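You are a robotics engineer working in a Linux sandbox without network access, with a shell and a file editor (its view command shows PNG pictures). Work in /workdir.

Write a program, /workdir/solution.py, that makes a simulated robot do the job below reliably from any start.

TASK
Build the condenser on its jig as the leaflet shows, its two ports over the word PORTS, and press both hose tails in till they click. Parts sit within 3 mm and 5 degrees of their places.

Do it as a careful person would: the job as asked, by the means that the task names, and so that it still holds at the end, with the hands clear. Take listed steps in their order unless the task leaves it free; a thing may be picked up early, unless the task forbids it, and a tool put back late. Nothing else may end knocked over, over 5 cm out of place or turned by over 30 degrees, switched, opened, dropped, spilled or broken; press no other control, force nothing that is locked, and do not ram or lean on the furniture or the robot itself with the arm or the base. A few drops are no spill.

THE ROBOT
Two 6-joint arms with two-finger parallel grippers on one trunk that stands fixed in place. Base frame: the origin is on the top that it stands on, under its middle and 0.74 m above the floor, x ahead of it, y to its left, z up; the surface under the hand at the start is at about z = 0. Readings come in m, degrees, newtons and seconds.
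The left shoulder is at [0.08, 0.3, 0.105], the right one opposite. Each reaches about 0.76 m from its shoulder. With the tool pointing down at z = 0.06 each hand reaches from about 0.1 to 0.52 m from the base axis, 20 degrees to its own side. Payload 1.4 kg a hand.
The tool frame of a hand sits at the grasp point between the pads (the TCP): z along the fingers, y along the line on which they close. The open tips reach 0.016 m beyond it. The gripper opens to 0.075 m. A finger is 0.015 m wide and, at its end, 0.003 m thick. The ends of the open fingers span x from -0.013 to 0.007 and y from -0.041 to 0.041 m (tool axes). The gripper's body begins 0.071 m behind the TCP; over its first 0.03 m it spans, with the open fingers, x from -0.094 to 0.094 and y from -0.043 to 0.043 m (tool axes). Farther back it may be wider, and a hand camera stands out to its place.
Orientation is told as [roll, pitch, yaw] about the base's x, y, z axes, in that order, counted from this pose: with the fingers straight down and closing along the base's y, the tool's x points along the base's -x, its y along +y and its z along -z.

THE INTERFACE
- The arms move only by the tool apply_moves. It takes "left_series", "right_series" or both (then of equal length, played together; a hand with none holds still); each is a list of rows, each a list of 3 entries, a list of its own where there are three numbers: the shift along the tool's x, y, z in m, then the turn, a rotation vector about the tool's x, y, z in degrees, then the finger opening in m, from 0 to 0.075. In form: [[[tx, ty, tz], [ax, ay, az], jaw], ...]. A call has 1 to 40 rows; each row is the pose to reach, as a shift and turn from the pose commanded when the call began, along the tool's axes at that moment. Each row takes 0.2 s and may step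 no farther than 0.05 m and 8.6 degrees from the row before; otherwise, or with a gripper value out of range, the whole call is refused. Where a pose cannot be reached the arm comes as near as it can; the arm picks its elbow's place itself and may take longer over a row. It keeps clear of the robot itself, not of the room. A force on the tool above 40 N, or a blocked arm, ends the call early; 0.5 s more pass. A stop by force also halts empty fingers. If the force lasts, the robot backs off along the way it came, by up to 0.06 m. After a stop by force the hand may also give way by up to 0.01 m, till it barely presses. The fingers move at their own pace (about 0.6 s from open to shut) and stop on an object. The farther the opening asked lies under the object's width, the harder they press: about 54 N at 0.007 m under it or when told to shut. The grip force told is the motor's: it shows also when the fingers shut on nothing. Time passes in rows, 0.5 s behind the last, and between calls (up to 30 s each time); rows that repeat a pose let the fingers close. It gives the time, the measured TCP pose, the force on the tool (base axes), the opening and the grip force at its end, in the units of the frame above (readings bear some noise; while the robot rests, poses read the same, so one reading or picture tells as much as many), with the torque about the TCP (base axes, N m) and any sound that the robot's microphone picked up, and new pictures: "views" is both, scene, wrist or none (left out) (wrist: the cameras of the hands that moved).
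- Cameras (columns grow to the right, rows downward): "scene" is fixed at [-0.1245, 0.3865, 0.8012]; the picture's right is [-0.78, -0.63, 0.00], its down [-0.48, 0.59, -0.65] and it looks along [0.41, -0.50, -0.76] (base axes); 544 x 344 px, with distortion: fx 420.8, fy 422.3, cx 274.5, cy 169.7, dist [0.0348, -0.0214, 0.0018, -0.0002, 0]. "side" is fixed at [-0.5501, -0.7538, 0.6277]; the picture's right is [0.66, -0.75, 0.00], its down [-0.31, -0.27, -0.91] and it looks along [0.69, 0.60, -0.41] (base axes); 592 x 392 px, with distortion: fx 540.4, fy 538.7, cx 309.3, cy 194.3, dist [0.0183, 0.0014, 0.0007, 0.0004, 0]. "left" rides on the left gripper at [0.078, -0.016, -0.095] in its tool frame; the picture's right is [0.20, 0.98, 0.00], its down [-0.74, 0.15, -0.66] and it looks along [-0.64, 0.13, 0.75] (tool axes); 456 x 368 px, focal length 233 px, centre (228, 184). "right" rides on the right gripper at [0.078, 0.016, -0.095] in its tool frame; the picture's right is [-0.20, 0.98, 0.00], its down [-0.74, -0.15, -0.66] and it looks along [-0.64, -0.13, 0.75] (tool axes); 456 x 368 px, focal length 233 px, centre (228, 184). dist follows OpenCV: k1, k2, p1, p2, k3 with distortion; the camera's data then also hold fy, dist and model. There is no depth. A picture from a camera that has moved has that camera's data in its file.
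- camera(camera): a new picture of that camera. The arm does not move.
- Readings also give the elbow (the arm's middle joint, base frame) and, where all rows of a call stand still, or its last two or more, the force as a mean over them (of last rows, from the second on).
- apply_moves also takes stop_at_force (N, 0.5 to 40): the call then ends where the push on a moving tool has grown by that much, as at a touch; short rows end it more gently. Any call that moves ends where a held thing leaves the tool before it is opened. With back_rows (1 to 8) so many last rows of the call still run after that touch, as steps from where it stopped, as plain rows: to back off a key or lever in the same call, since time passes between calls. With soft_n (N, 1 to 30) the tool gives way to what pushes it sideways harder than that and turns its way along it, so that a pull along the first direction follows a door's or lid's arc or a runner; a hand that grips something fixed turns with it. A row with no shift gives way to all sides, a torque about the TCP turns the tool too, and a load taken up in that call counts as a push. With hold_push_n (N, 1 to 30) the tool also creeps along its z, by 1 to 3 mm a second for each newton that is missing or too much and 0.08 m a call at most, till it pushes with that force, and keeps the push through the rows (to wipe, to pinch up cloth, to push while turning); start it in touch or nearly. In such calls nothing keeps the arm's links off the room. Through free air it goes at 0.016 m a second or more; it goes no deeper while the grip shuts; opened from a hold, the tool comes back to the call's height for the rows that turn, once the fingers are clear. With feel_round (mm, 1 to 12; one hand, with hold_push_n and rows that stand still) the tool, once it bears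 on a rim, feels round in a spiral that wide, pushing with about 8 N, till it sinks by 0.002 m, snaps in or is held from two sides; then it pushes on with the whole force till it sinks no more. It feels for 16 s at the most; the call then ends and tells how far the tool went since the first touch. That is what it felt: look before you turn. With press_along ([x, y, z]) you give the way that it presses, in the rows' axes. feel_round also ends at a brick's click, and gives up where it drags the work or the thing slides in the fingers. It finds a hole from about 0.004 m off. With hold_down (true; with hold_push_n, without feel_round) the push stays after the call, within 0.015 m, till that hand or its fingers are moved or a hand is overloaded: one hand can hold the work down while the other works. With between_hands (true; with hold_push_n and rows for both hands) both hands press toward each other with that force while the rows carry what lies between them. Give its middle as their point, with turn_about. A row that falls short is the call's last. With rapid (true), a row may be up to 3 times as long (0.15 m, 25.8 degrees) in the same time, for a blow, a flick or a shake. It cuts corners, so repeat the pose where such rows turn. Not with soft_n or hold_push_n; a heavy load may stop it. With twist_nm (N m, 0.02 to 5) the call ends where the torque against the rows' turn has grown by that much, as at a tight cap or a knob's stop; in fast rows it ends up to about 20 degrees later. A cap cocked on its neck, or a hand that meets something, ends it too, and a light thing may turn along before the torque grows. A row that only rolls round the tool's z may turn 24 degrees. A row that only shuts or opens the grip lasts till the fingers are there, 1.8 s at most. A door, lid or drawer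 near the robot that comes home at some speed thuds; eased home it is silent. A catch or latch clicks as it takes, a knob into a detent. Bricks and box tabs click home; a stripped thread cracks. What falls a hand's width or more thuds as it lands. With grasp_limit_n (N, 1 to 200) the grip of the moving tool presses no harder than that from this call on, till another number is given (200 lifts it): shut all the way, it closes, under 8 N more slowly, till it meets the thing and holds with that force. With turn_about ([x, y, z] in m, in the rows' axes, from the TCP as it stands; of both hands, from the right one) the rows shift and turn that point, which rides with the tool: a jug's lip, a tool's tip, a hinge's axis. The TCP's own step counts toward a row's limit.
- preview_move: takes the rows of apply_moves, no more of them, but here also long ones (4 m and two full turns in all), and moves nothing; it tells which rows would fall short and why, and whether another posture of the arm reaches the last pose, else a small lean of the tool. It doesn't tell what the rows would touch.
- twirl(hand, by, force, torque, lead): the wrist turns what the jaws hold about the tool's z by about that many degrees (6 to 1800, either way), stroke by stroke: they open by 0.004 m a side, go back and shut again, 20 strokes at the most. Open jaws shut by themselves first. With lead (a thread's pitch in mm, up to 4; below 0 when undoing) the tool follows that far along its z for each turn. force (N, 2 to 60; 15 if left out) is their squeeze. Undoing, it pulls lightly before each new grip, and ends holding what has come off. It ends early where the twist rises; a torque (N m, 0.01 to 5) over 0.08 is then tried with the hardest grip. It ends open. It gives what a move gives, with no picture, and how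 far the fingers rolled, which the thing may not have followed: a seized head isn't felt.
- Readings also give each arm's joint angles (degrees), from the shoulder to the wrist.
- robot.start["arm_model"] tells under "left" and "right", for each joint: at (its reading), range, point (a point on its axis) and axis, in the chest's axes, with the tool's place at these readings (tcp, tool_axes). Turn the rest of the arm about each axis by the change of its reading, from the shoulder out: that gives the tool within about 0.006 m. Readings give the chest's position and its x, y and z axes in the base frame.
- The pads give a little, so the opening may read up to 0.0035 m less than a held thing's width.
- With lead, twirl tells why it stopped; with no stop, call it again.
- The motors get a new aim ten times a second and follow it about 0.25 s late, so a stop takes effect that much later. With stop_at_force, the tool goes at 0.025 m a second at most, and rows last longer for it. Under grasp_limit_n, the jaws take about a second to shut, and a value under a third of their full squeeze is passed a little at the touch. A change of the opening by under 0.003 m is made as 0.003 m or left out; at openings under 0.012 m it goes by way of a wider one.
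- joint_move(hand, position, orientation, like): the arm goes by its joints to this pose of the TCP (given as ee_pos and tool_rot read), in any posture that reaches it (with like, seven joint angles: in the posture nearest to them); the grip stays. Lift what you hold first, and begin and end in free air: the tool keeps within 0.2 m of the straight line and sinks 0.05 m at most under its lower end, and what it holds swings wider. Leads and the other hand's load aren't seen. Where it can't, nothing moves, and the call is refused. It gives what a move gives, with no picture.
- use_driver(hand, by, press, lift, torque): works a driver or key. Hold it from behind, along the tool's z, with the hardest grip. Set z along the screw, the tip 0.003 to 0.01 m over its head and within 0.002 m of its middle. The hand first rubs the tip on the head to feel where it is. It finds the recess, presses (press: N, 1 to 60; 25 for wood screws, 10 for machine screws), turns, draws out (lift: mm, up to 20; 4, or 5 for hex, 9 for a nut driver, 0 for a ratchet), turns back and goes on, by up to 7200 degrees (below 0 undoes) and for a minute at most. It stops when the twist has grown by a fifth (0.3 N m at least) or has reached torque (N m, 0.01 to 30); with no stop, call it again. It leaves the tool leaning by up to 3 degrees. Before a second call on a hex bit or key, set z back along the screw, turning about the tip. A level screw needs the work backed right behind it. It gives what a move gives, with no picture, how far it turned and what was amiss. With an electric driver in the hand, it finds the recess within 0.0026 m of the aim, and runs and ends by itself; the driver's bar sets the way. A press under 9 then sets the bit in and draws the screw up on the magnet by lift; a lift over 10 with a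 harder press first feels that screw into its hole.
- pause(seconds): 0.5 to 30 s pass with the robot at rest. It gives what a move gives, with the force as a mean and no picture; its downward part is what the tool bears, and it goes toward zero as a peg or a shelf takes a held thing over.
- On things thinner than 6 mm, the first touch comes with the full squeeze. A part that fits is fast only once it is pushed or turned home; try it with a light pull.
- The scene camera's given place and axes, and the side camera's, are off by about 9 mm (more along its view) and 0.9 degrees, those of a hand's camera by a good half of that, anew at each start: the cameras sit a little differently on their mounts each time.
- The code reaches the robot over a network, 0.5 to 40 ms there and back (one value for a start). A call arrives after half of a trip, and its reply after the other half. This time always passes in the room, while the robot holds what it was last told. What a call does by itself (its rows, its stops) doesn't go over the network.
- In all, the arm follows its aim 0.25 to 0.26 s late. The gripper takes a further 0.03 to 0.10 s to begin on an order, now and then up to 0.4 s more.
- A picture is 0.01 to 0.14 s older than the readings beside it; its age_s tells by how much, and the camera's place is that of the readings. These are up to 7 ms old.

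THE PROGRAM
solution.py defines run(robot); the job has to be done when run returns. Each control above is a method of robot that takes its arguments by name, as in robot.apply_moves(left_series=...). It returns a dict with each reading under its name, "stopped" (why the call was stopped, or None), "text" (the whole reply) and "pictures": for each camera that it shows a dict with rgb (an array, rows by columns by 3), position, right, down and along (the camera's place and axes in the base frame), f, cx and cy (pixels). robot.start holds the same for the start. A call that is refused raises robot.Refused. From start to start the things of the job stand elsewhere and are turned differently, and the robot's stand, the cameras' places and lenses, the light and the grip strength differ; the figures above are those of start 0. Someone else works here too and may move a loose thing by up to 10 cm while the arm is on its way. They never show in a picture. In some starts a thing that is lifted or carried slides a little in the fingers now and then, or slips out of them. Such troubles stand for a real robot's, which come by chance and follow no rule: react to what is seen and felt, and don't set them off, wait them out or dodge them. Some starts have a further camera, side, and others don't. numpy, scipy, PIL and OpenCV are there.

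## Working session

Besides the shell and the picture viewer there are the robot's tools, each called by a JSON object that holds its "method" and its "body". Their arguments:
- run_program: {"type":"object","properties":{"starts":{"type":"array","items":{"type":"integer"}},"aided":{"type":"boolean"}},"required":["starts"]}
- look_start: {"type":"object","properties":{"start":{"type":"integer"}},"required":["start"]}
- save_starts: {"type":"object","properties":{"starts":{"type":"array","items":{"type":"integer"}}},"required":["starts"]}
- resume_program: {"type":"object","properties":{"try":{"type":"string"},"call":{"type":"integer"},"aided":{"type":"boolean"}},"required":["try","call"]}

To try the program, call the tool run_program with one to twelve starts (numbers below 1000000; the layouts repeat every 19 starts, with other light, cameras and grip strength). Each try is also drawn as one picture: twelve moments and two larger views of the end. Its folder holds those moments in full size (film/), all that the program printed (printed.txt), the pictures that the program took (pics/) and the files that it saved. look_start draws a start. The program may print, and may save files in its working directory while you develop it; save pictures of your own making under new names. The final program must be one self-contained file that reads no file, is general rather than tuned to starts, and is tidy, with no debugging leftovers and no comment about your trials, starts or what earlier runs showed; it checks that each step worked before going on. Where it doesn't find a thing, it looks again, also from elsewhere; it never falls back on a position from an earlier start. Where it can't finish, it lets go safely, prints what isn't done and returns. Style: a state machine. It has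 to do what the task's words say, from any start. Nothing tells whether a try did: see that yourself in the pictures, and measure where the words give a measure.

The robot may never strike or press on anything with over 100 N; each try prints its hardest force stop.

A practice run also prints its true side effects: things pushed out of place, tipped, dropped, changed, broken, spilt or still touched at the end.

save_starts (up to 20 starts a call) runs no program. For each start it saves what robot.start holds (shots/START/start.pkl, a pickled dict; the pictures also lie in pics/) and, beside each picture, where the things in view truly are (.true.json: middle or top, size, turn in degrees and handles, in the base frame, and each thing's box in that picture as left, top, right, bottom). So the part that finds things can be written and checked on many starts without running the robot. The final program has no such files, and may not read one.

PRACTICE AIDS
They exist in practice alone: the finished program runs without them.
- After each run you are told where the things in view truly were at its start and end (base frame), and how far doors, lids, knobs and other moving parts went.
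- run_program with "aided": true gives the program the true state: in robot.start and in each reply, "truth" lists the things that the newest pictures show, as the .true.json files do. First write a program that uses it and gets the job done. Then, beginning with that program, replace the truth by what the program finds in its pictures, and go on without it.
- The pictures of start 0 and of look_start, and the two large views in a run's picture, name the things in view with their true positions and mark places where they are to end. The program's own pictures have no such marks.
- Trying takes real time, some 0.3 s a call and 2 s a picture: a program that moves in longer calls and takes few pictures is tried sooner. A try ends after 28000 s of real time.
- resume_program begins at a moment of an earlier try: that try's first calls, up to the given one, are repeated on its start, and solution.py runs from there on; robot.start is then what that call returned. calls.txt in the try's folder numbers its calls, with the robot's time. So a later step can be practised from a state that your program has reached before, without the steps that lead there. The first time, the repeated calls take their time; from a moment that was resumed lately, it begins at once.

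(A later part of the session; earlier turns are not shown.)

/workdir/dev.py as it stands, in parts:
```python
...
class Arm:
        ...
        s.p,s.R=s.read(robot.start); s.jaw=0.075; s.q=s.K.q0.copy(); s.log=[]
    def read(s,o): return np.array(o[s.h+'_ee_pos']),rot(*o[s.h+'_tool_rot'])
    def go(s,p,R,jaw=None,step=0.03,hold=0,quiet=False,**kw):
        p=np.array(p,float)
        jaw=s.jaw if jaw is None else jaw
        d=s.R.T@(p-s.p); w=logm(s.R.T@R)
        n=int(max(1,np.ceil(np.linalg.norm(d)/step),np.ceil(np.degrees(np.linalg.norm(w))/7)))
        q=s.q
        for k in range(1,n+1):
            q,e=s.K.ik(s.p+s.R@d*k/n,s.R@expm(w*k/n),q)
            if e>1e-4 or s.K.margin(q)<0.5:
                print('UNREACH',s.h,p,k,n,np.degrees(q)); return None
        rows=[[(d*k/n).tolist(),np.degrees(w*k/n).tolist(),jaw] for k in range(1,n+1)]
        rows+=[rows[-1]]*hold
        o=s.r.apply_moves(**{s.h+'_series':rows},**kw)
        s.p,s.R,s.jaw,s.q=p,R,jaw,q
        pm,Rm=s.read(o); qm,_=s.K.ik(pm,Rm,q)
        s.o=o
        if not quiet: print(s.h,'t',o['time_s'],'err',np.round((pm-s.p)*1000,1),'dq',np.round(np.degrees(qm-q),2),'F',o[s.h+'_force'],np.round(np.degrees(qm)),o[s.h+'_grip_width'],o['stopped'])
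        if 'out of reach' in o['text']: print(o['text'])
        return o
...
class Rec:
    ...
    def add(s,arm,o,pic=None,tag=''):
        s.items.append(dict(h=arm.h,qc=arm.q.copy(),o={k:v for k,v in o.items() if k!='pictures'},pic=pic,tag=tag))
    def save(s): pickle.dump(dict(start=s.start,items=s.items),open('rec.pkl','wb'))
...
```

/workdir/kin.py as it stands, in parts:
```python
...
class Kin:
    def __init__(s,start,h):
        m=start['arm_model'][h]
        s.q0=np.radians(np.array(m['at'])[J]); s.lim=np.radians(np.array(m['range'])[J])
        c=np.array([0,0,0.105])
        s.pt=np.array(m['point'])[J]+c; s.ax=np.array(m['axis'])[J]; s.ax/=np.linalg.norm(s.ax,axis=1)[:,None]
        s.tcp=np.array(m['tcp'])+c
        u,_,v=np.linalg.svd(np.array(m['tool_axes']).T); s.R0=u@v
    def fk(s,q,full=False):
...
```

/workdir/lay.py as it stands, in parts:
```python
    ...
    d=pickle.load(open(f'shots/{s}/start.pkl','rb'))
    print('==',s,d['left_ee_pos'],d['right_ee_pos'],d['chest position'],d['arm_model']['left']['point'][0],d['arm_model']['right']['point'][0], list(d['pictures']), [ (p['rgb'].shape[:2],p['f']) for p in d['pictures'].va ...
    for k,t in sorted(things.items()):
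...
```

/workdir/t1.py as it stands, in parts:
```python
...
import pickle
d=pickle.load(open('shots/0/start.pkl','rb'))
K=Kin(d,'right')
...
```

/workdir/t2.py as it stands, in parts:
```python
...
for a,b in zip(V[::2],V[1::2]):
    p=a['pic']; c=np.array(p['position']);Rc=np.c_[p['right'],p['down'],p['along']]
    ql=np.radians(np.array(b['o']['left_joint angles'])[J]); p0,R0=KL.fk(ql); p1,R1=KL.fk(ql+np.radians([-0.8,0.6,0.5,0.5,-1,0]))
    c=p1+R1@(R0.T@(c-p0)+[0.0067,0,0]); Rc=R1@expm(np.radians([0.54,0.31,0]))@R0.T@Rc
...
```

View /workdir/v/a.png

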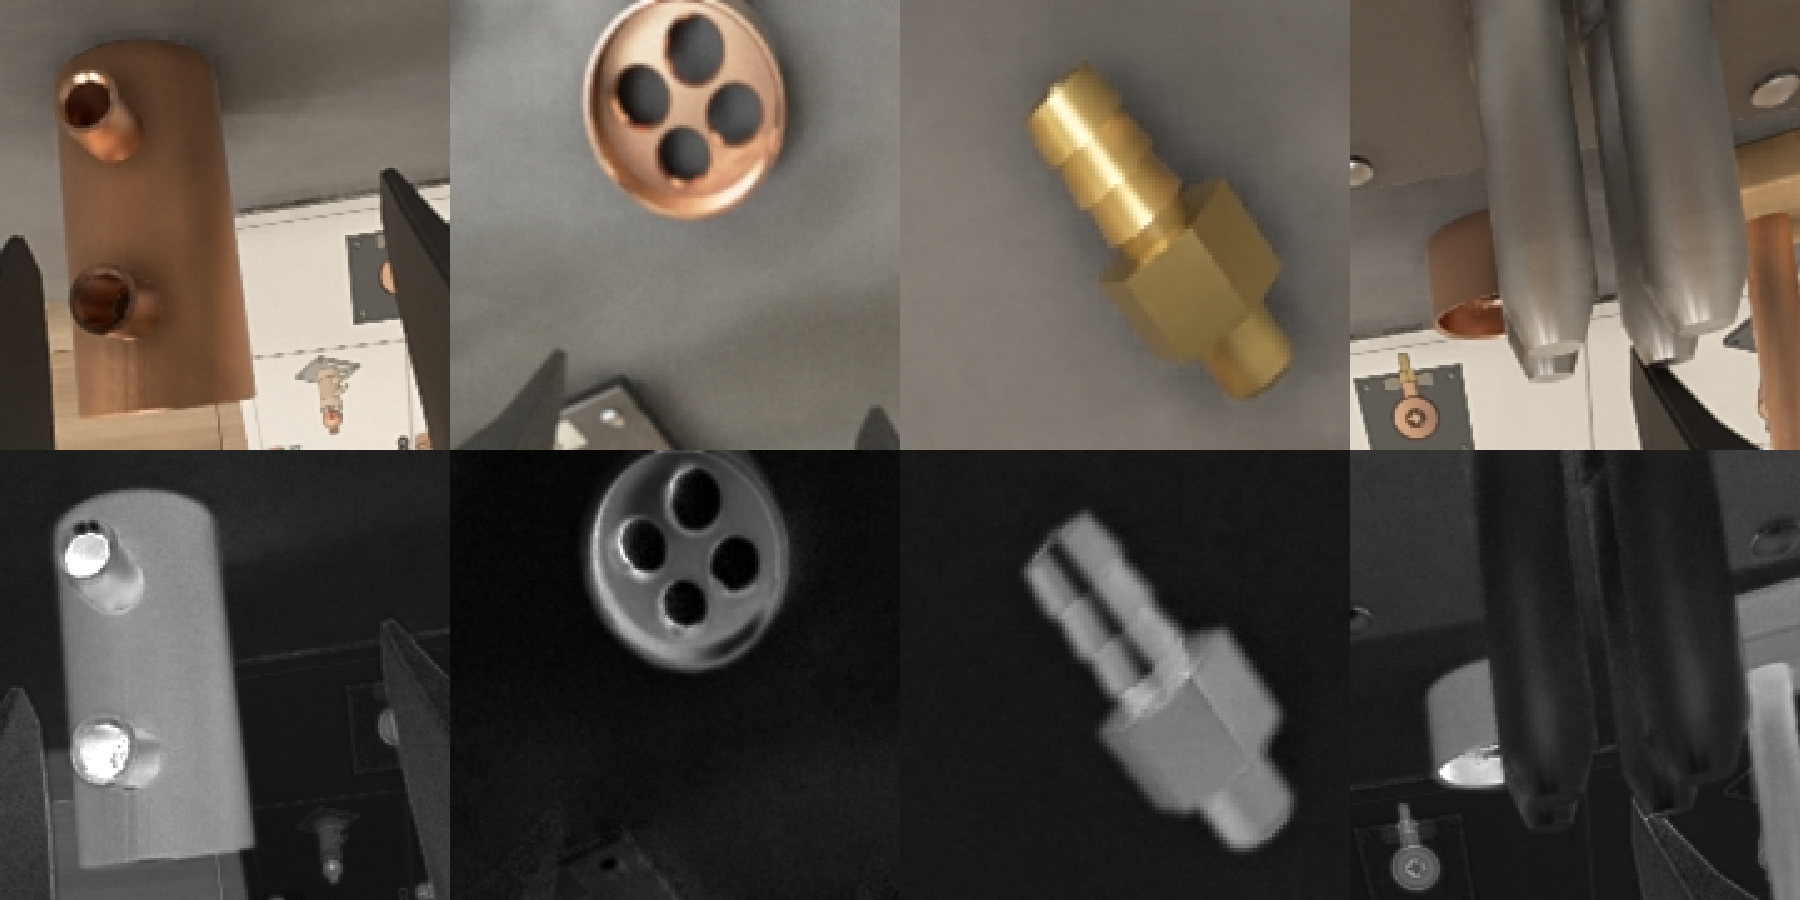

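```bash
cd /workdir; mkdir -p src; cat > src/p0_head.py <<'EOF'
"""Builds the tube condenser on its jig with two arms and their hand cameras.

The readings of the arms are off by degrees, so the program first calibrates
both arms against the room with their own cameras.  Every part is then found by
its colour, measured by fitting its outline, gripped, and aligned with its seat
while both hand cameras watch.  A state machine runs the steps of the leaflet,
checks each one and goes back where one fails.
"""
import itertools

import cv2
import numpy as np
from scipy import ndimage, sparse
from scipy.sparse.csgraph import connected_components
from scipy.spatial import ConvexHull, cKDTree
from scipy.spatial.transform import Rotation

MM = 0.001
DEG = np.pi / 180
EX, EY, EZ = np.eye(3)


class Trouble(Exception):
    """A step did not work; the state machine decides how to go on."""


# ---------------------------------------------------------------- geometry

def unit(v):
    return v / np.maximum(np.linalg.norm(v, axis=-1, keepdims=True), 1e-12)


def wrap(angle, period=2 * np.pi):
    return (angle + period / 2) % period - period / 2


def turn(vector):
    """Rotation matrices for rotation vectors."""
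    vector = np.asarray(vector, float)
    return Rotation.from_rotvec(vector.reshape(-1, 3)).as_matrix().reshape(vector.shape + (3,))


def pose(place=(0, 0, 0), axes=np.eye(3)):
    place, axes = np.asarray(place, float), np.asarray(axes, float)
    out = np.zeros(np.broadcast_shapes(place.shape[:-1], axes.shape[:-2]) + (4, 4))
    out[..., :3, :3], out[..., :3, 3], out[..., 3, 3] = axes, place, 1
    return out


def spin(angle, axis=EZ):
    return pose(axes=turn(np.multiply.outer(angle, axis)))


def inverse(frame):
    axes = np.swapaxes(frame[..., :3, :3], -1, -2)
    return pose(-(axes @ frame[..., :3, 3:])[..., 0], axes)


def carry(frame, points):
    """Points given in a frame, told in the frame's parent."""
    return points @ np.swapaxes(frame[..., :3, :3], -1, -2) + (
        frame[..., None, :3, 3] if np.ndim(points) > 1 else frame[..., :3, 3])


def offset(frame, origin):
    """Shift and rotation vector (parent's axes) that take origin to frame."""
    return np.r_[frame[:3, 3] - origin[:3, 3],
                 Rotation.from_matrix(frame[:3, :3] @ origin[:3, :3].T).as_rotvec()]


def nudged(frame, step):
    """The frame shifted and turned about its own origin, in its parent's axes."""
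    step = np.asarray(step, float)
    return pose(frame[:3, 3] + step[..., :3], turn(step[..., 3:]) @ frame[:3, :3])


def shifted(frame, shift):
    return pose(shift) @ frame


def squared(axes):
    left, _, right = np.linalg.svd(axes)
    return left @ right


def heading(vector):
    return np.arctan2(vector[1], vector[0])


def angle_about(axis, start, end):
    return np.arctan2(np.cross(start, end) @ axis,
                      np.sum(start * end, -1) - (start @ axis) * (end @ axis))


def pointing(azimuth, tilt, roll=0.0):
    """Tool pose that leans from straight down toward an azimuth.

    With a positive tilt the hand's camera is below the fingers, with a negative
    one it is above them and the fingers point the other way."""
    return spin(azimuth) @ spin(np.pi - np.asarray(tilt), EY) @ spin(roll)


EOF
cat > src/p1_solids.py <<'EOF'
# ------------------------------------------------------------------ solids

class Block:
    """A convex solid given by its corners."""

    def __init__(self, corners, bright=False):
        self.corners = np.asarray(corners, float)
        self.bright = bright
        planes = ConvexHull(self.corners).equations
        self.planes = planes[np.unique(planes.round(5) + 0.0, axis=0, return_index=True)[1]]
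        on = np.abs(self.corners @ self.planes[:, :3].T + self.planes[:, 3]) < 1e-6
        self.edges = [(a, b, np.flatnonzero(on[a] & on[b]))
                      for a, b in itertools.combinations(range(len(on)), 2)
                      if (on[a] & on[b]).sum() == 2]

    @classmethod
    def box(cls, xs, ys, zs, bright=False):
        return cls(list(itertools.product(xs, ys, zs)), bright)

    def gap(self, points):
        return (points @ self.planes[:, :3].T + self.planes[:, 3]).max(-1)

    def skin(self, spacing):
        """Points along the edges."""
        ends = [(self.corners[a], self.corners[b]) for a, b, _ in self.edges]
        return np.concatenate([np.linspace(a, b, int(np.linalg.norm(b - a) / spacing) + 2)
                               for a, b in ends])

    def hit(self, eye, rays):
        """How far along each ray the solid is met."""
        slope = rays @ self.planes[:, :3].T
        reach = -(self.planes[:, :3] @ eye + self.planes[:, 3]) / np.where(slope == 0, 1e-12, slope)
        enter = np.where(slope < 0, reach, -np.inf).max(1)
        leave = np.where(slope >= 0, reach, np.inf).min(1)
        return np.where((enter <= leave) & (enter > 0), enter, np.inf)

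    def outline(self, eye, spacing):
        """Points and tangents of the edges that face the eye."""
        facing = self.planes[:, :3] @ eye + self.planes[:, 3] > 0
        return [stroke(self.corners[a], self.corners[b], spacing)
                for a, b, faces in self.edges if facing[faces].any()]


class Lathe:
    """A turned solid: a profile of (radius, height) pairs round the z of a frame.

    Its visible rims are the profile's points, unless others are named; holes
    are (x, y, radius) of bores through its flat faces."""

    def __init__(self, profile, frame=np.eye(4), bright=True, rims=None, holes=()):
        self.profile = np.asarray(profile, float)
        self.frame, self.back, self.bright, self.holes = frame, inverse(frame), bright, holes
        self.rims = [(0, 0, r, z) for r, z in (profile if rims is None else rims) if r > 0]
        self.radius = self.profile[:, 0].max()
        self.low, self.high = self.profile[:, 1].min(), self.profile[:, 1].max()
        self.rims += [(x, y, r, z) for x, y, r in holes for z in (self.low, self.high)]

    def gap(self, points):
        local = carry(self.back, points)
        side = np.hypot(local[..., 0], local[..., 1]) - self.radius
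        end = np.abs(local[..., 2] - (self.low + self.high) / 2) - (self.high - self.low) / 2
        return np.hypot(np.maximum(side, 0), np.maximum(end, 0)) + np.minimum(np.maximum(side, end), 0)

    def skin(self, spacing):
        heights = np.linspace(self.low, self.high, int((self.high - self.low) / spacing / 2) + 2)
        return carry(self.frame, np.concatenate(
            [ring(0, 0, self.radius, z, spacing)[0] for z in heights]))

    def hit(self, eye, rays):
        eye, rays = carry(self.back, eye), rays @ self.frame[:3, :3]
        nearest = np.full(len(rays), np.inf)
        for (r0, z0), (r1, z1) in zip(self.profile, self.profile[1:]):
            if z0 == z1:
                reach = (z0 - eye[2]) / np.where(rays[:, 2] == 0, 1e-12, rays[:, 2])
                x, y = (eye[:2] + reach[:, None] * rays[:, :2]).T
                inside = np.abs(np.hypot(x, y) - (r0 + r1) / 2) <= abs(r1 - r0) / 2
                for hx, hy, radius in self.holes:
                    inside &= np.hypot(x - hx, y - hy) > radius
                found = [(reach, inside)]
            else:
                flare = (r1 - r0) / (z1 - z0)
                at_eye = r0 + flare * (eye[2] - z0)
                a = rays[:, 0] ** 2 + rays[:, 1] ** 2 - (flare * rays[:, 2]) ** 2 + 1e-14
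                b = rays[:, :2] @ eye[:2] - at_eye * flare * rays[:, 2]
                square = b * b - a * (eye[:2] @ eye[:2] - at_eye ** 2)
                root = np.sqrt(np.maximum(square, 0))
                found = [(reach, (square > 0) & (np.abs(eye[2] + reach * rays[:, 2] - (z0 + z1) / 2)
                                                 <= abs(z1 - z0) / 2))
                         for reach in ((-b - root) / a, (-b + root) / a)]
            for reach, inside in found:
                nearest = np.where(inside & (reach > 0), np.minimum(reach, nearest), nearest)
        return nearest

    def outline(self, eye, spacing):
        """Points and tangents of the rims and of the flanks' silhouettes."""
        eye = carry(self.back, eye)
        lines = [ring(*rim, spacing) for rim in self.rims]
        for (r0, z0), (r1, z1) in zip(self.profile, self.profile[1:]):
            if z1 > z0:
                cosine = (r0 + (r1 - r0) / (z1 - z0) * (eye[2] - z0)) / max(np.hypot(*eye[:2]), 1e-9)
                for angle in heading(eye) + np.array([-1, 1]) * np.arccos(cosine) if abs(cosine) < 1 else ():
                    out = np.array([np.cos(angle), np.sin(angle), 0])
                    lines.append(stroke(r0 * out + z0 * EZ, r1 * out + z1 * EZ, spacing))
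        return [(carry(self.frame, points), tangents @ self.frame[:3, :3].T) for points, tangents in lines]


def stroke(start, end, spacing):
    count = max(int(np.linalg.norm(end - start) / spacing), 1)
    along = (np.arange(count)[:, None] + 0.5) / count
    return start + along * (end - start), np.tile(unit(end - start), (count, 1))


def ring(x, y, radius, z, spacing):
    angle = np.linspace(0, 2 * np.pi, max(int(2 * np.pi * radius / spacing), 8), endpoint=False)
    cos, sin = np.cos(angle), np.sin(angle)
    return (np.c_[x + radius * cos, y + radius * sin, np.full(len(angle), z)],
            np.c_[-sin, cos, 0 * angle])


def pipe(outer, inner, low, high, frame=np.eye(4)):
    return Lathe([(inner, low), (outer, low), (outer, high), (inner, high), (inner, low)], frame,
                 rims=[(inner, low), (outer, low), (outer, high), (inner, high)])


class Body:
    """Solids that move together, with their pose in the base frame."""

    def __init__(self, kind, solids, frame):
        self.kind, self.solids, self.frame = kind, solids, frame

    def at(self, frame):
        return Body(self.kind, self.solids, frame)

    @property
    def place(self):
        return self.frame[:3, 3]

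    def gap(self, points):
        local = carry(inverse(self.frame), points)
        return np.min([solid.gap(local) for solid in self.solids], axis=0)

    def skin(self, spacing=8 * MM):
        return carry(self.frame, np.concatenate([solid.skin(spacing) for solid in self.solids]))


EOF
cat > src/p3_arm.py <<'EOF'
# -------------------------------------------------------------------- arms

JOINTS = [0, 1, 3, 4, 5, 6]
OPEN = 0.075
ROLL_AXIS = np.array([-0.044, 0, 0])      # a point on the wrist's roll axis, tool frame
# A finger's sections: height along the tool, its back edge, its thickness.
FINGER = np.array([(16, -4, 3), (0, -17, 6), (-20, -40, 13), (-35, -61, 20),
                   (-45, -95, 24), (-56, -95, 25)]) * MM
# Masses (kg) of the links beyond the shoulder, and how the joints give (rad per N m).
LINK_MASSES = np.array([1.1, 0.7, 0.45, 0.4, 0.65])
JOINT_GIVE = np.array([0, 0.05, 0.04, 0.2, 0.5, 0.1]) * DEG
BASE_PLAY = 0.14 * DEG


def hand_solids(opening):
    """The gripper without its camera, in the tool frame."""
    solids = [Block.box((-0.094, 0.005), (-0.043, 0.043), (-0.082, -0.066))]
    for side, rack in ((1, (-0.04, 0.005)), (-1, (-0.094, -0.048))):
        pad = side * opening / 2
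        for sections in zip(FINGER, FINGER[1:]):
            solids.append(Block([(x, pad + side * y, z) for z, back, thick in sections
                                 for x in (back, 0.005) for y in (0, thick)]))
        solids.append(Block.box((-0.094, 0.005), (pad, pad + side * 0.025), (-0.066, -0.056)))
        solids.append(Block.box(rack, (pad, pad - side * 0.04), (-0.066, -0.056)))
    return solids


class Chain:
    """The ideal joints of one arm, as the start's arm model gives them."""

    def __init__(self, model, chest):
        self.home = np.array(model["at"])[JOINTS] * DEG
        self.limits = np.array(model["range"])[JOINTS] * DEG
        self.points = np.array(model["point"])[JOINTS] + chest
        self.axes = unit(np.array(model["axis"])[JOINTS])
        self.home_tool = pose(model["tcp"] + chest, squared(np.array(model["tool_axes"]).T))
        self.wrist = self.points[5] + self.axes[5] * ((self.points[4] - self.points[5]) @ self.axes[5])

    def links(self, q):
        """How each link has moved from its place at the start: (..., 6, 4, 4)."""
        axes = turn((q - self.home)[..., None] * self.axes)
        moves = pose(self.points - (axes @ self.points[..., None])[..., 0], axes)
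        for joint in range(1, 6):
            moves[..., joint, :, :] = moves[..., joint - 1, :, :] @ moves[..., joint, :, :]
        return moves

    def tool(self, q):
        return self.links(q)[..., 5, :, :] @ self.home_tool

    def hinges(self, q):
        """A point on each joint's axis, and the axis."""
        links = self.links(q)
        return ((links[..., :3, :3] @ self.points[..., None])[..., 0] + links[..., :3, 3],
                (links[..., :3, :3] @ self.axes[..., None])[..., 0])

    def solve(self, tool):
        """Joint angles for tool poses; NaN where the arm is too short."""
        upright, pitch, _, _, yaw, roll = self.axes
        foot, shoulder, elbow, knuckle = self.points[:4]
        move = tool @ inverse(self.home_tool)
        wrist = carry(move, self.wrist)
        swing = angle_about(upright, self.wrist - foot, wrist - foot)
        unswing = turn(-np.multiply.outer(swing, upright))
        axes = unswing @ move[..., :3, :3]
        wrist = foot + (unswing @ (wrist - foot)[..., None])[..., 0]
        lever = pitch @ np.cross(yaw, roll)
        side = np.arcsin(np.clip(axes @ roll @ pitch / lever, -1, 1)) - np.arctan(pitch @ roll / lever)
        sideways = turn(np.multiply.outer(side, yaw))
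        dip = angle_about(pitch, sideways @ roll, axes @ roll)
        dipped = turn(np.multiply.outer(dip, pitch))
        twist = angle_about(roll, yaw, np.swapaxes(dipped @ sideways, -1, -2) @ axes @ yaw)
        reach = wrist - dipped @ (self.wrist - knuckle) - shoulder
        upper, fore = elbow - shoulder, knuckle - elbow
        cosine = (np.sum(reach ** 2, -1) - upper @ upper - fore @ fore) / (
            2 * np.linalg.norm(upper) * np.linalg.norm(fore))
        fold = np.arccos(np.clip(cosine, -1, 1)) - angle_about(pitch, upper, fore)
        lift = angle_about(pitch, upper + turn(np.multiply.outer(fold, pitch)) @ fore, reach)
        q = wrap(self.home + np.stack([swing, lift, fold, dip - lift - fold, side, twist], -1))
        return np.where(np.abs(cosine)[..., None] < 1, q, np.nan)

    def slack(self, q):
        """Distance to the nearest joint limit."""
        return np.nan_to_num(np.minimum(q - self.limits[:, 0], self.limits[:, 1] - q).min(-1), nan=-1)

    def weight(self, q):
        """Torque of the arm's own weight on each joint."""
        points, axes = self.hinges(q)
        hand = carry(self.tool(q), np.array([-0.035, 0, -0.09]))
        centres = np.stack([points[..., 1:3, :].mean(-2), points[..., 2:4, :].mean(-2),
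                            points[..., 4, :], points[..., 5, :], hand], -2)
        moments = np.cross(centres[..., None, :, :] - points[..., None, :], -9.81 * EZ)
        borne = LINK_MASSES * (np.arange(1, 6) >= np.arange(6)[:, None])
        return np.sum(np.sum(moments * borne[..., None], -2) * axes, -1)


class Arm:
    """One arm: where it truly is, what room it takes, and how it is driven.

    Joint angles q are always as the motors read them; poses are true ones."""

    def __init__(self, robot, side):
        self.robot, self.side = robot, side
        self.chain = Chain(robot.start["arm_model"][side], np.array(robot.start["chest position"]))
        self.zero, self.give, self.play = np.zeros(6), JOINT_GIVE.copy(), 0.0
        self.q = self.chain.home.copy()
        self.note(robot.start)
        self.command, self.jaw, self.load = self.q.copy(), OPEN, None
        self.told_mount = inverse(self.chain.tool(self.q)) @ told_pose(robot.start["pictures"][side])
        self.mount = self.told_mount.copy()
        self.shapes = {}

    # Where it is.

    def note(self, reply):
        def told(name):
            return reply[f"{self.side}_{name}"]
        axes = Rotation.from_euler("xyz", told("tool_rot"), degrees=True).as_matrix()
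        q = self.chain.solve(pose(told("ee_pos"), axes @ np.diag([-1.0, 1, -1])))
        coarse = np.array(told("joint angles"))[JOINTS] * DEG
        q = q if np.all(np.abs(q - coarse) < 0.5 * DEG) else coarse
        self.play = np.clip(self.play - (q[0] - self.q[0]), -BASE_PLAY, BASE_PLAY)
        self.q, self.width, self.force = q, told("grip_width"), np.array(told("force"))
        self.reply = reply

    def bent(self, q):
        return q + self.zero + self.give * self.chain.weight(q)

    def true_joints(self):
        return self.bent(self.q) + self.play * np.eye(6)[0]

    @property
    def tool(self):
        return self.chain.tool(self.true_joints())

    def solve(self, tool):
        """Readings that put the tool truly at these poses; NaN out of reach."""
        q = self.chain.solve(tool)
        guess = np.nan_to_num(q) - self.zero
        return q - (self.bent(guess) - guess)

    # What room it takes.

    def shape(self, opening):
        """The hand's solids and points on them, in the tool frame."""
        key = round(opening * 500)
        if key not in self.shapes:
            solids = hand_solids(key / 500)
            lens = self.told_mount
            cube = Block.box((-0.013, 0.013), (-0.013, 0.013), (-0.024, 0.0))
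            stalk = np.linspace(ROLL_AXIS - 0.103 * EZ, lens[:3, 3] - 0.01 * lens[:3, 2], 18)
            skin = np.concatenate([solid.skin(9 * MM) for solid in solids]
                                  + [carry(lens, cube.skin(13 * MM)), stalk + 5 * MM * EZ])
            skin = skin[np.unique((skin / (4 * MM)).round(), axis=0, return_index=True)[1]]
            self.shapes[key] = solids, skin
        return self.shapes[key]

    def hand(self):
        return Body("hand", self.shape(self.width)[0], self.tool)

    def balls(self, q):
        """Centres (..., n, 3) and radii of spheres that cover the arm up to the gripper."""
        q = q + self.zero
        points, axes = self.chain.hinges(q)
        shoulder, elbow, knuckle, motor = np.moveaxis(points[..., 1:5, :], -2, 0)
        tool = self.chain.tool(q)
        wrist = carry(self.chain.links(q)[..., 5, :, :], self.chain.wrist)
        bend = elbow + 0.05 * np.cross(unit(knuckle - elbow), axes[..., 2, :])
        balls = [(shoulder + k / 4 * (elbow - shoulder), 0.05) for k in range(5)]
        balls += [(bend + k / 5 * (knuckle - bend), 0.045) for k in range(6)]
        balls += [(wrist + 0.065 * unit(motor - wrist), 0.042), (wrist, 0.04)]
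        balls += [(carry(tool, ROLL_AXIS + z * EZ), 0.035) for z in (-0.13, -0.1)]
        return np.stack([centre for centre, _ in balls], -2), np.array([radius for _, radius in balls])

    def cloud(self, q, opening, load):
        """Points (..., n, 3) on the hand and its load (a body in the tool frame)."""
        skin = self.shape(opening)[1]
        if load is not None:
            skin = np.concatenate([skin, load.skin()])
        return carry(self.chain.tool(q + self.zero), skin)

    # How it is driven.

    def drive(self, waypoints, **options):
        """Commands these joint angles, one a row; tells whether all were played."""
        for first in range(0, len(waypoints), 40):
            batch = np.asarray(waypoints[first:first + 40])
            steps = inverse(self.chain.tool(self.command)) @ self.chain.tool(batch)
            turns = Rotation.from_matrix(steps[:, :3, :3]).as_rotvec(degrees=True)
            rows = [[step[:3, 3].tolist(), vector.tolist(), self.jaw] for step, vector in zip(steps, turns)]
            self.note(self.robot.apply_moves(**{self.side + "_series": rows}, **options))
            if self.reply["stopped"] or "hand out of reach" in self.reply["text"]:
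                self.command = self.q.copy()
                return False
            self.command = batch[-1].copy()
        return True

    def sweep(self, goal):
        """Goes by the joints, easing in and out."""
        tools = self.chain.tool(np.linspace(self.command, goal, 21))
        steps = np.array([offset(b, a) for a, b in zip(tools, tools[1:])])
        rows = 20 * max(np.linalg.norm(steps[:, :3], axis=1).max() / 0.027,
                        np.linalg.norm(steps[:, 3:], axis=1).max() / (5 * DEG))
        ease = (1 - np.cos(np.linspace(0, np.pi, int(rows) + 3)[1:, None])) / 2
        if not self.drive(self.command + ease * (goal - self.command)):
            raise Trouble(f"the {self.side} arm was stopped on its way")

    def line(self, tool, pace):
        """Joint angles along the straight way from here to a pose, one a row."""
        start = self.tool
        step = offset(tool, start)
        rows = int(max(np.linalg.norm(step[:3]) / pace, np.linalg.norm(step[3:]) / (4 * DEG))) + 1
        way = self.solve(nudged(start, np.linspace(0, 1, rows + 1)[1:, None] * step))
        if self.chain.slack(way).min() < 0.3 * DEG:
            raise Trouble(f"the {self.side} arm cannot reach")
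        return way

    def glide(self, tool, pace=0.012, **options):
        """Goes straight to a pose; the command leads by the joints' friction."""
        way = self.line(tool, pace)
        moves = np.diff(way, axis=0, prepend=[self.q])
        lead, command = self.command - self.q, []
        for goal, move in zip(way, moves):
            blend = np.minimum(np.abs(move) / (0.25 * DEG), 1)
            lead = lead + blend * (np.sign(move) * FRICTION - lead)
            command.append(goal + lead)
        return self.drive(self.within_limits(command), **options)

    def within_limits(self, q):
        return np.clip(q, self.chain.limits[:, 0] + 0.3 * DEG, self.chain.limits[:, 1] - 0.3 * DEG)

    def settle(self, tool, near=0.7 * MM, tries=6):
        """Works against the joints' friction till the tool is at the pose."""
        goal = self.solve(tool)
        if self.chain.slack(goal) < 0:
            raise Trouble(f"the {self.side} arm cannot reach")
        for _ in range(tries):
            miss = offset(tool, self.tool)
            if np.linalg.norm(miss[:3]) < near and np.linalg.norm(miss[3:]) < near / 0.1:
                break
            error = goal - self.q - self.play * np.eye(6)[0]
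            lead = self.command - self.q
            idle = np.maximum(FRICTION - lead * np.sign(error), 0) * (np.abs(error) > 0.08 * DEG)
            push = np.clip(0.8 * error + 0.8 * idle * np.sign(error), -2 * DEG, 2 * DEG)
            command = self.q + np.clip(lead + push, -3 * DEG, 3 * DEG)
            self.drive([self.within_limits(command)] * 2)

    def grip(self, opening, **options):
        self.jaw = float(np.clip(opening, 0, OPEN))
        self.drive([self.command] * 5, **options)

    def look(self):
        """A picture taken at rest."""
        self.drive([self.command])
        return View(self, self.robot.camera(camera=self.side)["pictures"][self.side])


FRICTION = np.array([0.3, 0.42, 0.65, 0.55, 0.38, 0.38]) * DEG


def told_pose(picture):
    return pose(picture["position"], squared(np.c_[picture["right"], picture["down"], picture["along"]]))


EOF
cat > build.py <<'EOF'
import glob,sys
src=''.join(open(f).read() for f in sorted(glob.glob('/workdir/src/p*.py')))
open('/workdir/core.py','w').write(src.rstrip()+'\n')
EOF
python3 build.py; cat > t3.py <<'EOF'
from core import *
import pickle,types,time
np.set_printoptions(precision=4,suppress=True,linewidth=200)
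for s in (0,4,11):
  d=pickle.load(open(f'shots/{s}/start.pkl','rb'))
  for h in ('left','right'):
    A=Arm(types.SimpleNamespace(start=d),h)
    rng=np.random.default_rng(0)
    q=rng.uniform([-60,-30,30,-80,10,-115],[100,70,140,85,170,115],(2000,6))*DEG
    t=time.time();T=A.chain.tool(q); q2=A.chain.solve(T); e=np.abs(q2-q).max(1)/DEG
    print(h,np.nanpercentile(e,[50,80,90]),np.isnan(e).mean(),time.time()-t, np.nanpercentile(np.abs(A.chain.tool(np.nan_to_num(q2))-T)[:,:3,3].max(1),[50,90,99])*1000,(A.q-A.chain.home)/DEG, len(A.shape(0.075)[1]))
    print(carry(inverse(A.chain.home_tool),A.chain.wrist),A.told_mount[:3,3])
print(A.balls(A.q))
EOF
python3 t3.py
```

```text
left [0.0096 0.0205 0.0322] 0.0 0.012361288070678711 [0.0272 0.0472 0.0615] [ 0.049  -0.0162  0.0158 -0.0404  0.0438  0.0495] 565
[-0.0441  0.     -0.1663] [ 0.0773 -0.0157 -0.094 ]
right [0.0034 0.0077 0.0147] 0.0 0.007923364639282227 [0.013  0.0254 0.0381] [-0.0029  0.0314 -0.0723  0.021   0.0281 -0.0037] 565
[-0.044   0.     -0.1664] [ 0.0776  0.016  -0.0959]
left [0.0036 0.0072 0.0161] 0.0 0.013636350631713867 [0.0157 0.036  0.0463] [-0.0156 -0.0218  0.0321  0.0371 -0.051   0.0281] 565
[-0.0439 -0.0001 -0.1664] [ 0.0775 -0.0165 -0.0937]
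right [0.0036 0.0086 0.015 ] 0.0 0.008279085159301758 [0.0112 0.0232 0.0352] [-0.018  -0.0655  0.0875 -0.0608  0.0302 -0.0067] 565
[-0.044  -0.     -0.1663] [ 0.0779  0.0158 -0.0958]
left [0.0093 0.0197 0.0305] 0.0 0.013092041015625 [0.0256 0.0477 0.0695] [-0.0211 -0.0459  0.0395 -0.0161 -0.0419  0.004 ] 565
[-0.0441 -0.     -0.1663] [ 0.078  -0.016  -0.0941]
right [0.0046 0.0095 0.0149] 0.0 0.008413553237915039 [0.0123 0.0244 0.0384] [ 0.0001  0.0641 -0.1322  0.1011  0.0061  0.0212] 565
[-0.0441 -0.     -0.1662] [ 0.0759  0.0159 -0.093 ]
(array([[ 0.08  , -0.2998,  0.1049],
       [ 0.1079, -0.2996,  0.1647],
       [ 0.1358, -0.2993,  0.2245],
       [ 0.1638, -0.2991,  0.2844],
       [ 0.1917, -0.2989,  0.3442],
       [ 0.1867, -0.2989,  0.3939],
       [ 0.2379, -0.2985,  0.389 ],
       [ 0.2891, -0.2981,  0.3841],
       [ 0.3403, -0.2977,  0.3792],
       [ 0.3914, -0.2972,  0.3743],
       [ 0.4426, -0.2968,  0.3694],
       [ 0.5071, -0.2963,  0.2949],
       [ 0.4421, -0.2968,  0.2953],
       [ 0.4418, -0.2966,  0.2591],
       [ 0.4416, -0.2964,  0.2291]]), array([0.05 , 0.05 , 0.05 , 0.05 , 0.05 , 0.045, 0.045, 0.045, 0.045, 0.045, 0.045, 0.042, 0.04 , 0.035, 0.035]))
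```

```bash
cd /workdir; cat > opt_survey.py <<'EOF'
from core import *
import pickle,types
np.set_printoptions(precision=3,suppress=True,linewidth=200)
d=pickle.load(open('shots/0/start.pkl','rb'))
AR=[Arm(types.SimpleNamespace(start=d),h) for h in ('right','left')]
rng=np.random.default_rng(1)
q=rng.uniform([-70,-60,40,10,35,-112],[105,45,140,85,145,112],(60000,6))*DEG
A=AR[0]; T=A.chain.tool(q); q=q[(T[:,2,3]>0.17)&(T[:,2,3]<0.33)&((T@A.mount)[:,2,2]<-0.25)]
ok=[]
for k in range(0,len(q),500):
    c=A.cloud(q[k:k+500],0.0,None); b,r=A.balls(q[k:k+500])
    P=np.concatenate([c,b],1); R=np.r_[np.zeros(c.shape[1]),r]
    good=(c[...,2].min(1)>0.162)&((P[...,0]+R<0.44+0.25*P[...,2]-0.03)|(P[...,2]-R>0.31)).all(1)&((P[...,1]+R).max(1)<0.12)&((P[...,1]-R).min(1)>-0.56)&((np.hypot(P[...,0]+0.02,P[...,1])-R).min(1)>0.11)&((P[...,0]+R).max(1)<0.6)
    ok.append(good)
q=q[np.concatenate(ok)][:5000]; print(len(q))
g=np.array([(x,y,0.03) for x in np.arange(0.05,0.63,0.03) for y in np.arange(-0.56,0.44,0.03)])
g=g[(np.hypot(g[:,0]-0.06,abs(g[:,1])-0.3)>0.08)&(np.hypot(g[:,0],g[:,1])>0.08)&~((g[:,0]>0.53)&(g[:,1]>-0.35)&(g[:,1]<0.0))]
wt=np.where((g[:,0]<0.5)&(g[:,1]>-0.45)&(g[:,1]<0.36),1,0.5)+3*(np.hypot(g[:,0]-0.3,g[:,1]+0.09)<0.1)
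leaf=np.array([(0.54+0.36*z,y,z) for y in np.linspace(-0.27,0.07,4) for z in (0.05,0.13,0.21)]+[(0.78,y,z) for y in (-0.6,-0.4,0.25,0.45) for z in (0.05,0.25)])
def vis(C,P):
    Y=carry(inverse(C),P); uv=Y[...,:2]/np.maximum(Y[...,2:],1e-3)*232.6+[227.5,183.5]
    return (uv[...,0]>12)&(uv[...,0]<444)&(uv[...,1]>12)&(uv[...,1]<330)&(uv[...,1]<135+1.6*abs(uv[...,0]-228))&(Y[...,2]>0.05),Y
info=0;Is=[]
for A in AR:
    C=A.chain.tool(q)@A.mount; v,Y=vis(C,g); dv=g[None]-C[:,None,:3,3]; n=unit(dv)
    info=info+(v/np.maximum(np.linalg.norm(dv,axis=2),0.2)**2*0.09)[...,None,None]*(np.eye(3)-n[...,None]*n[...,None,:])
    v,Y=vis(C,leaf); pt,ax=A.chain.hinges(q)
    Jp=np.zeros(Y.shape[:2]+(2,3)); Jp[...,0,0]=Jp[...,1,1]=1/Y[...,2]; Jp[...,2]=-Y[...,:2]/Y[...,2:]**2
    JX=Jp@np.swapaxes(C[:,None,:3,:3],-1,-2)*232.6*v[...,None,None]
    Jq=-JX@np.swapaxes(np.cross(ax[:,None],leaf[None,:,None]-pt[:,None]),-1,-2)
    Jm=np.concatenate([-JX@C[:,None,:3,:3],np.cross(JX,(leaf[None]-C[:,None,:3,3])[:,:,None])@C[:,None,:3,:3]],-1)
    Jf=np.zeros(Y.shape[:2]+(2,24+3*len(leaf))); o=12*len(Is); Jf[...,o:o+6]=Jq; Jf[...,o+6:o+12]=Jm
    for k in range(len(leaf)): Jf[:,k,:,24+3*k:27+3*k]=JX[:,k]
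    Jf=Jf.reshape(len(q),-1,Jf.shape[-1])/0.3; Jq=Jq.reshape(len(q),-1,6)/0.3*0.07*DEG
    Is.append((np.swapaxes(Jf,1,2)@np.linalg.solve(np.eye(Jf.shape[1])+Jq@np.swapaxes(Jq,1,2),Jf)).astype(np.float32))
I=Is[0]+Is[1]; del Is
P0=np.diag(np.r_[np.tile([1/(1.5*DEG)**2]*6+[1/0.004**2]*3+[1/(0.4*DEG)**2]*3,2),np.ones(3*len(leaf))])
A=AR[0]; qq=A.chain.solve(pose([0.32,-0.09,0.12])@pointing(0.7,0.6)); pt,ax=A.chain.hinges(qq)
G=np.r_[np.cross(ax,np.array([0.32,-0.09,0.12])-pt).T*1000,ax.T/DEG*4]
def cov(S): return (np.log(np.linalg.eigvalsh(S+0.02*np.eye(3))[...,0].clip(0,1.5))*wt).sum(-1)/wt.sum()
def cal(H): Cc=np.linalg.inv(H)[...,:6,:6]; return np.einsum('ij,...jk,ik->...',G,Cc,G)
n=12; sel=list(rng.choice(len(q),n))
for sweep in range(4):
    for k in range(n):
        rest=sel[:k]+sel[k+1:]; c=np.r_[rng.choice(len(q),700),sel[k]]
        sc=cov(info[rest].sum(0)+info[c])-0.4*np.log(cal(P0+I[rest].sum(0)+I[c]))
        sel[k]=c[np.argmax(sc)]
    print(sweep,cov(info[sel].sum(0)),cal(P0+I[sel].sum(0)),np.sqrt(np.diag(G@np.linalg.inv(P0+I[sel].sum(0))[:6,:6]@G.T)),flush=True)
Q=np.round(q[sel]/DEG); 
home=np.array([0,-3,83,70,90,0]); best=None
for t in range(300):
    o=list(rng.permutation(n)); 
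    def L(o): return np.abs(np.diff(np.r_[[home],Q[o],[home]],axis=0)).max(1).sum()
    imp=True
    while imp:
        imp=False
        for a in range(n):
            for b in range(a+2,n+1):
                o2=o[:a]+o[a:b][::-1]+o[b:]
                if L(o2)<L(o): o=o2;imp=True
    if best is None or L(o)<best[0]: best=(L(o),o)
    if t>20: break
print(best[0],Q[best[1]].astype(int).tolist())
print(A.chain.tool(Q[best[1]]*DEG)[:,:3,3])
cnt=sum(vis(A.chain.tool(Q*DEG)@A.mount,g)[0].sum(0) for A in AR)
for x in np.unique(g[:,0]): print('%.2f'%x,''.join('%2s'%(min(cnt[(g[:,0]==x)&(g[:,1]==y)][0],9) if ((g[:,0]==x)&(g[:,1]==y)).any() else '.') for y in np.unique(g[:,1])))
EOF
time python3 opt_survey.py
```

```text
2668
0 0.2271942584443629 3.709714426139058 [0.519 0.636 0.712 0.686 0.591 1.308]
1 0.27860846291349023 3.75329712507913 [0.504 0.596 0.785 0.69  0.608 1.297]
2 0.2514538740579652 3.4511484879084904 [0.443 0.571 0.669 0.689 0.595 1.286]
3 0.2514538740579652 3.4511484879084904 [0.443 0.571 0.669 0.689 0.595 1.286]
843.0 [[97, -47, 118, 80, 108, 105], [29, 31, 44, 82, 45, 111], [-22, -13, 127, 12, 42, 109], [53, -12, 104, 62, 67, -19], [30, 22, 60, 73, 68, -54], [46, 28, 47, 73, 76, -57], [23, 14, 88, 82, 134, -103], [28, -16, 118, 29, 72, -97], [36, -60, 115, 82, 108, -80], [12, -60, 132, 84, 136, -89], [-40, -13, 102, 83, 71, -85], [-21, 16, 48, 84, 85, -69]]
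[[ 0.05  -0.132  0.212]
 [ 0.387  0.049  0.309]
 [ 0.434 -0.288  0.238]
 [ 0.185 -0.048  0.187]
 [ 0.419 -0.059  0.213]
 [ 0.386  0.044  0.24 ]
 [ 0.425 -0.304  0.205]
 [ 0.398 -0.109  0.209]
 [ 0.196 -0.315  0.261]
 [ 0.159 -0.432  0.225]
 [ 0.248 -0.441  0.183]
 [ 0.426 -0.469  0.305]]
0.05  4 4 4 4 4 4 4 . . . . . 4 6 7 7 7 . . . . 7 7 7 6 4 4 . . . . . 4 4
0.08  4 4 4 4 4 4 5 . . . . . 5 6 6 7 7 7 6 6 8 7 7 6 6 5 4 . . . . . 4 4
0.11  4 4 4 4 4 4 5 . . . . 6 5 6 6 6 8 8 8 6 8 8 8 6 6 5 6 . . . . 5 5 4
0.14  4 4 4 4 5 5 7 7 8 8 8 8 6 6 7 7 8 8 8 8 8 8 7 7 7 6 7 8 8 8 8 7 6 5
0.17  4 4 5 5 5 6 7 8 9 9 9 8 8 9 7 7 7 8 8 9 8 7 7 7 9 8 8 9 9 9 9 7 7 5
0.20  5 5 5 5 6 7 7 8 9 9 9 9 9 9 9 8 7 7 9 9 7 6 7 9 9 9 9 9 9 9 8 7 7 6
0.23  5 5 5 6 6 7 7 7 8 9 9 8 8 9 9 9 8 9 9 9 9 8 9 8 9 9 8 9 9 9 7 6 7 6
0.26  4 4 4 6 5 6 7 8 8 9 9 9 9 8 8 8 7 9 9 9 9 8 8 8 8 8 9 8 9 8 8 7 6 5
0.29  4 4 5 5 6 7 7 7 8 9 9 8 8 8 9 9 9 9 9 9 9 9 9 9 8 8 8 8 9 8 8 7 7 6
0.32  4 5 6 7 6 7 7 7 8 8 9 9 9 9 9 9 9 9 9 8 9 8 9 9 9 9 9 9 9 7 8 7 7 6
0.35  5 5 6 7 7 7 7 7 9 9 9 9 9 9 9 9 8 8 9 9 9 8 8 8 9 9 9 9 9 9 7 6 7 7
0.38  4 5 6 7 7 8 8 8 9 9 9 9 9 9 9 9 7 7 9 9 8 7 8 9 9 9 9 9 9 9 8 7 8 7
0.41  4 6 6 6 6 8 9 8 8 9 9 9 9 9 9 9 8 7 8 9 8 8 8 9 9 9 9 9 9 9 7 9 9 7
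0.44  6 6 6 6 7 9 9 9 8 9 9 9 9 9 9 9 9 9 9 9 9 9 9 9 9 9 9 9 9 9 8 9 9 9
0.47  7 8 8 8 9 9 9 9 9 9 9 9 9 9 9 9 9 9 9 9 9 9 9 9 9 9 9 9 9 9 9 9 9 9
0.50  6 6 7 9 9 9 9 9 9 9 9 9 9 9 9 9 9 9 9 9 9 9 9 9 9 9 9 9 9 9 9 9 9 9
0.53  6 7 9 9 9 9 9 9 9 9 9 9 9 9 9 9 9 9 9 9 9 9 9 9 9 9 9 9 9 9 9 9 9 9
0.56  7 8 8 9 9 9 9 . . . . . . . . . . . . 9 9 9 9 9 9 9 9 9 9 9 9 9 9 9
0.59  8 8 8 9 9 9 9 . . . . . . . . . . . . 9 9 9 9 9 9 9 9 9 9 9 9 9 9 9
0.62  9 9 9 9 9 9 9 . . . . . . . . . . . . 9 9 9 9 9 9 9 9 9 9 9 9 9 9 9
real	0m33.257s
user	0m30.498s
sys	0m2.822s
```

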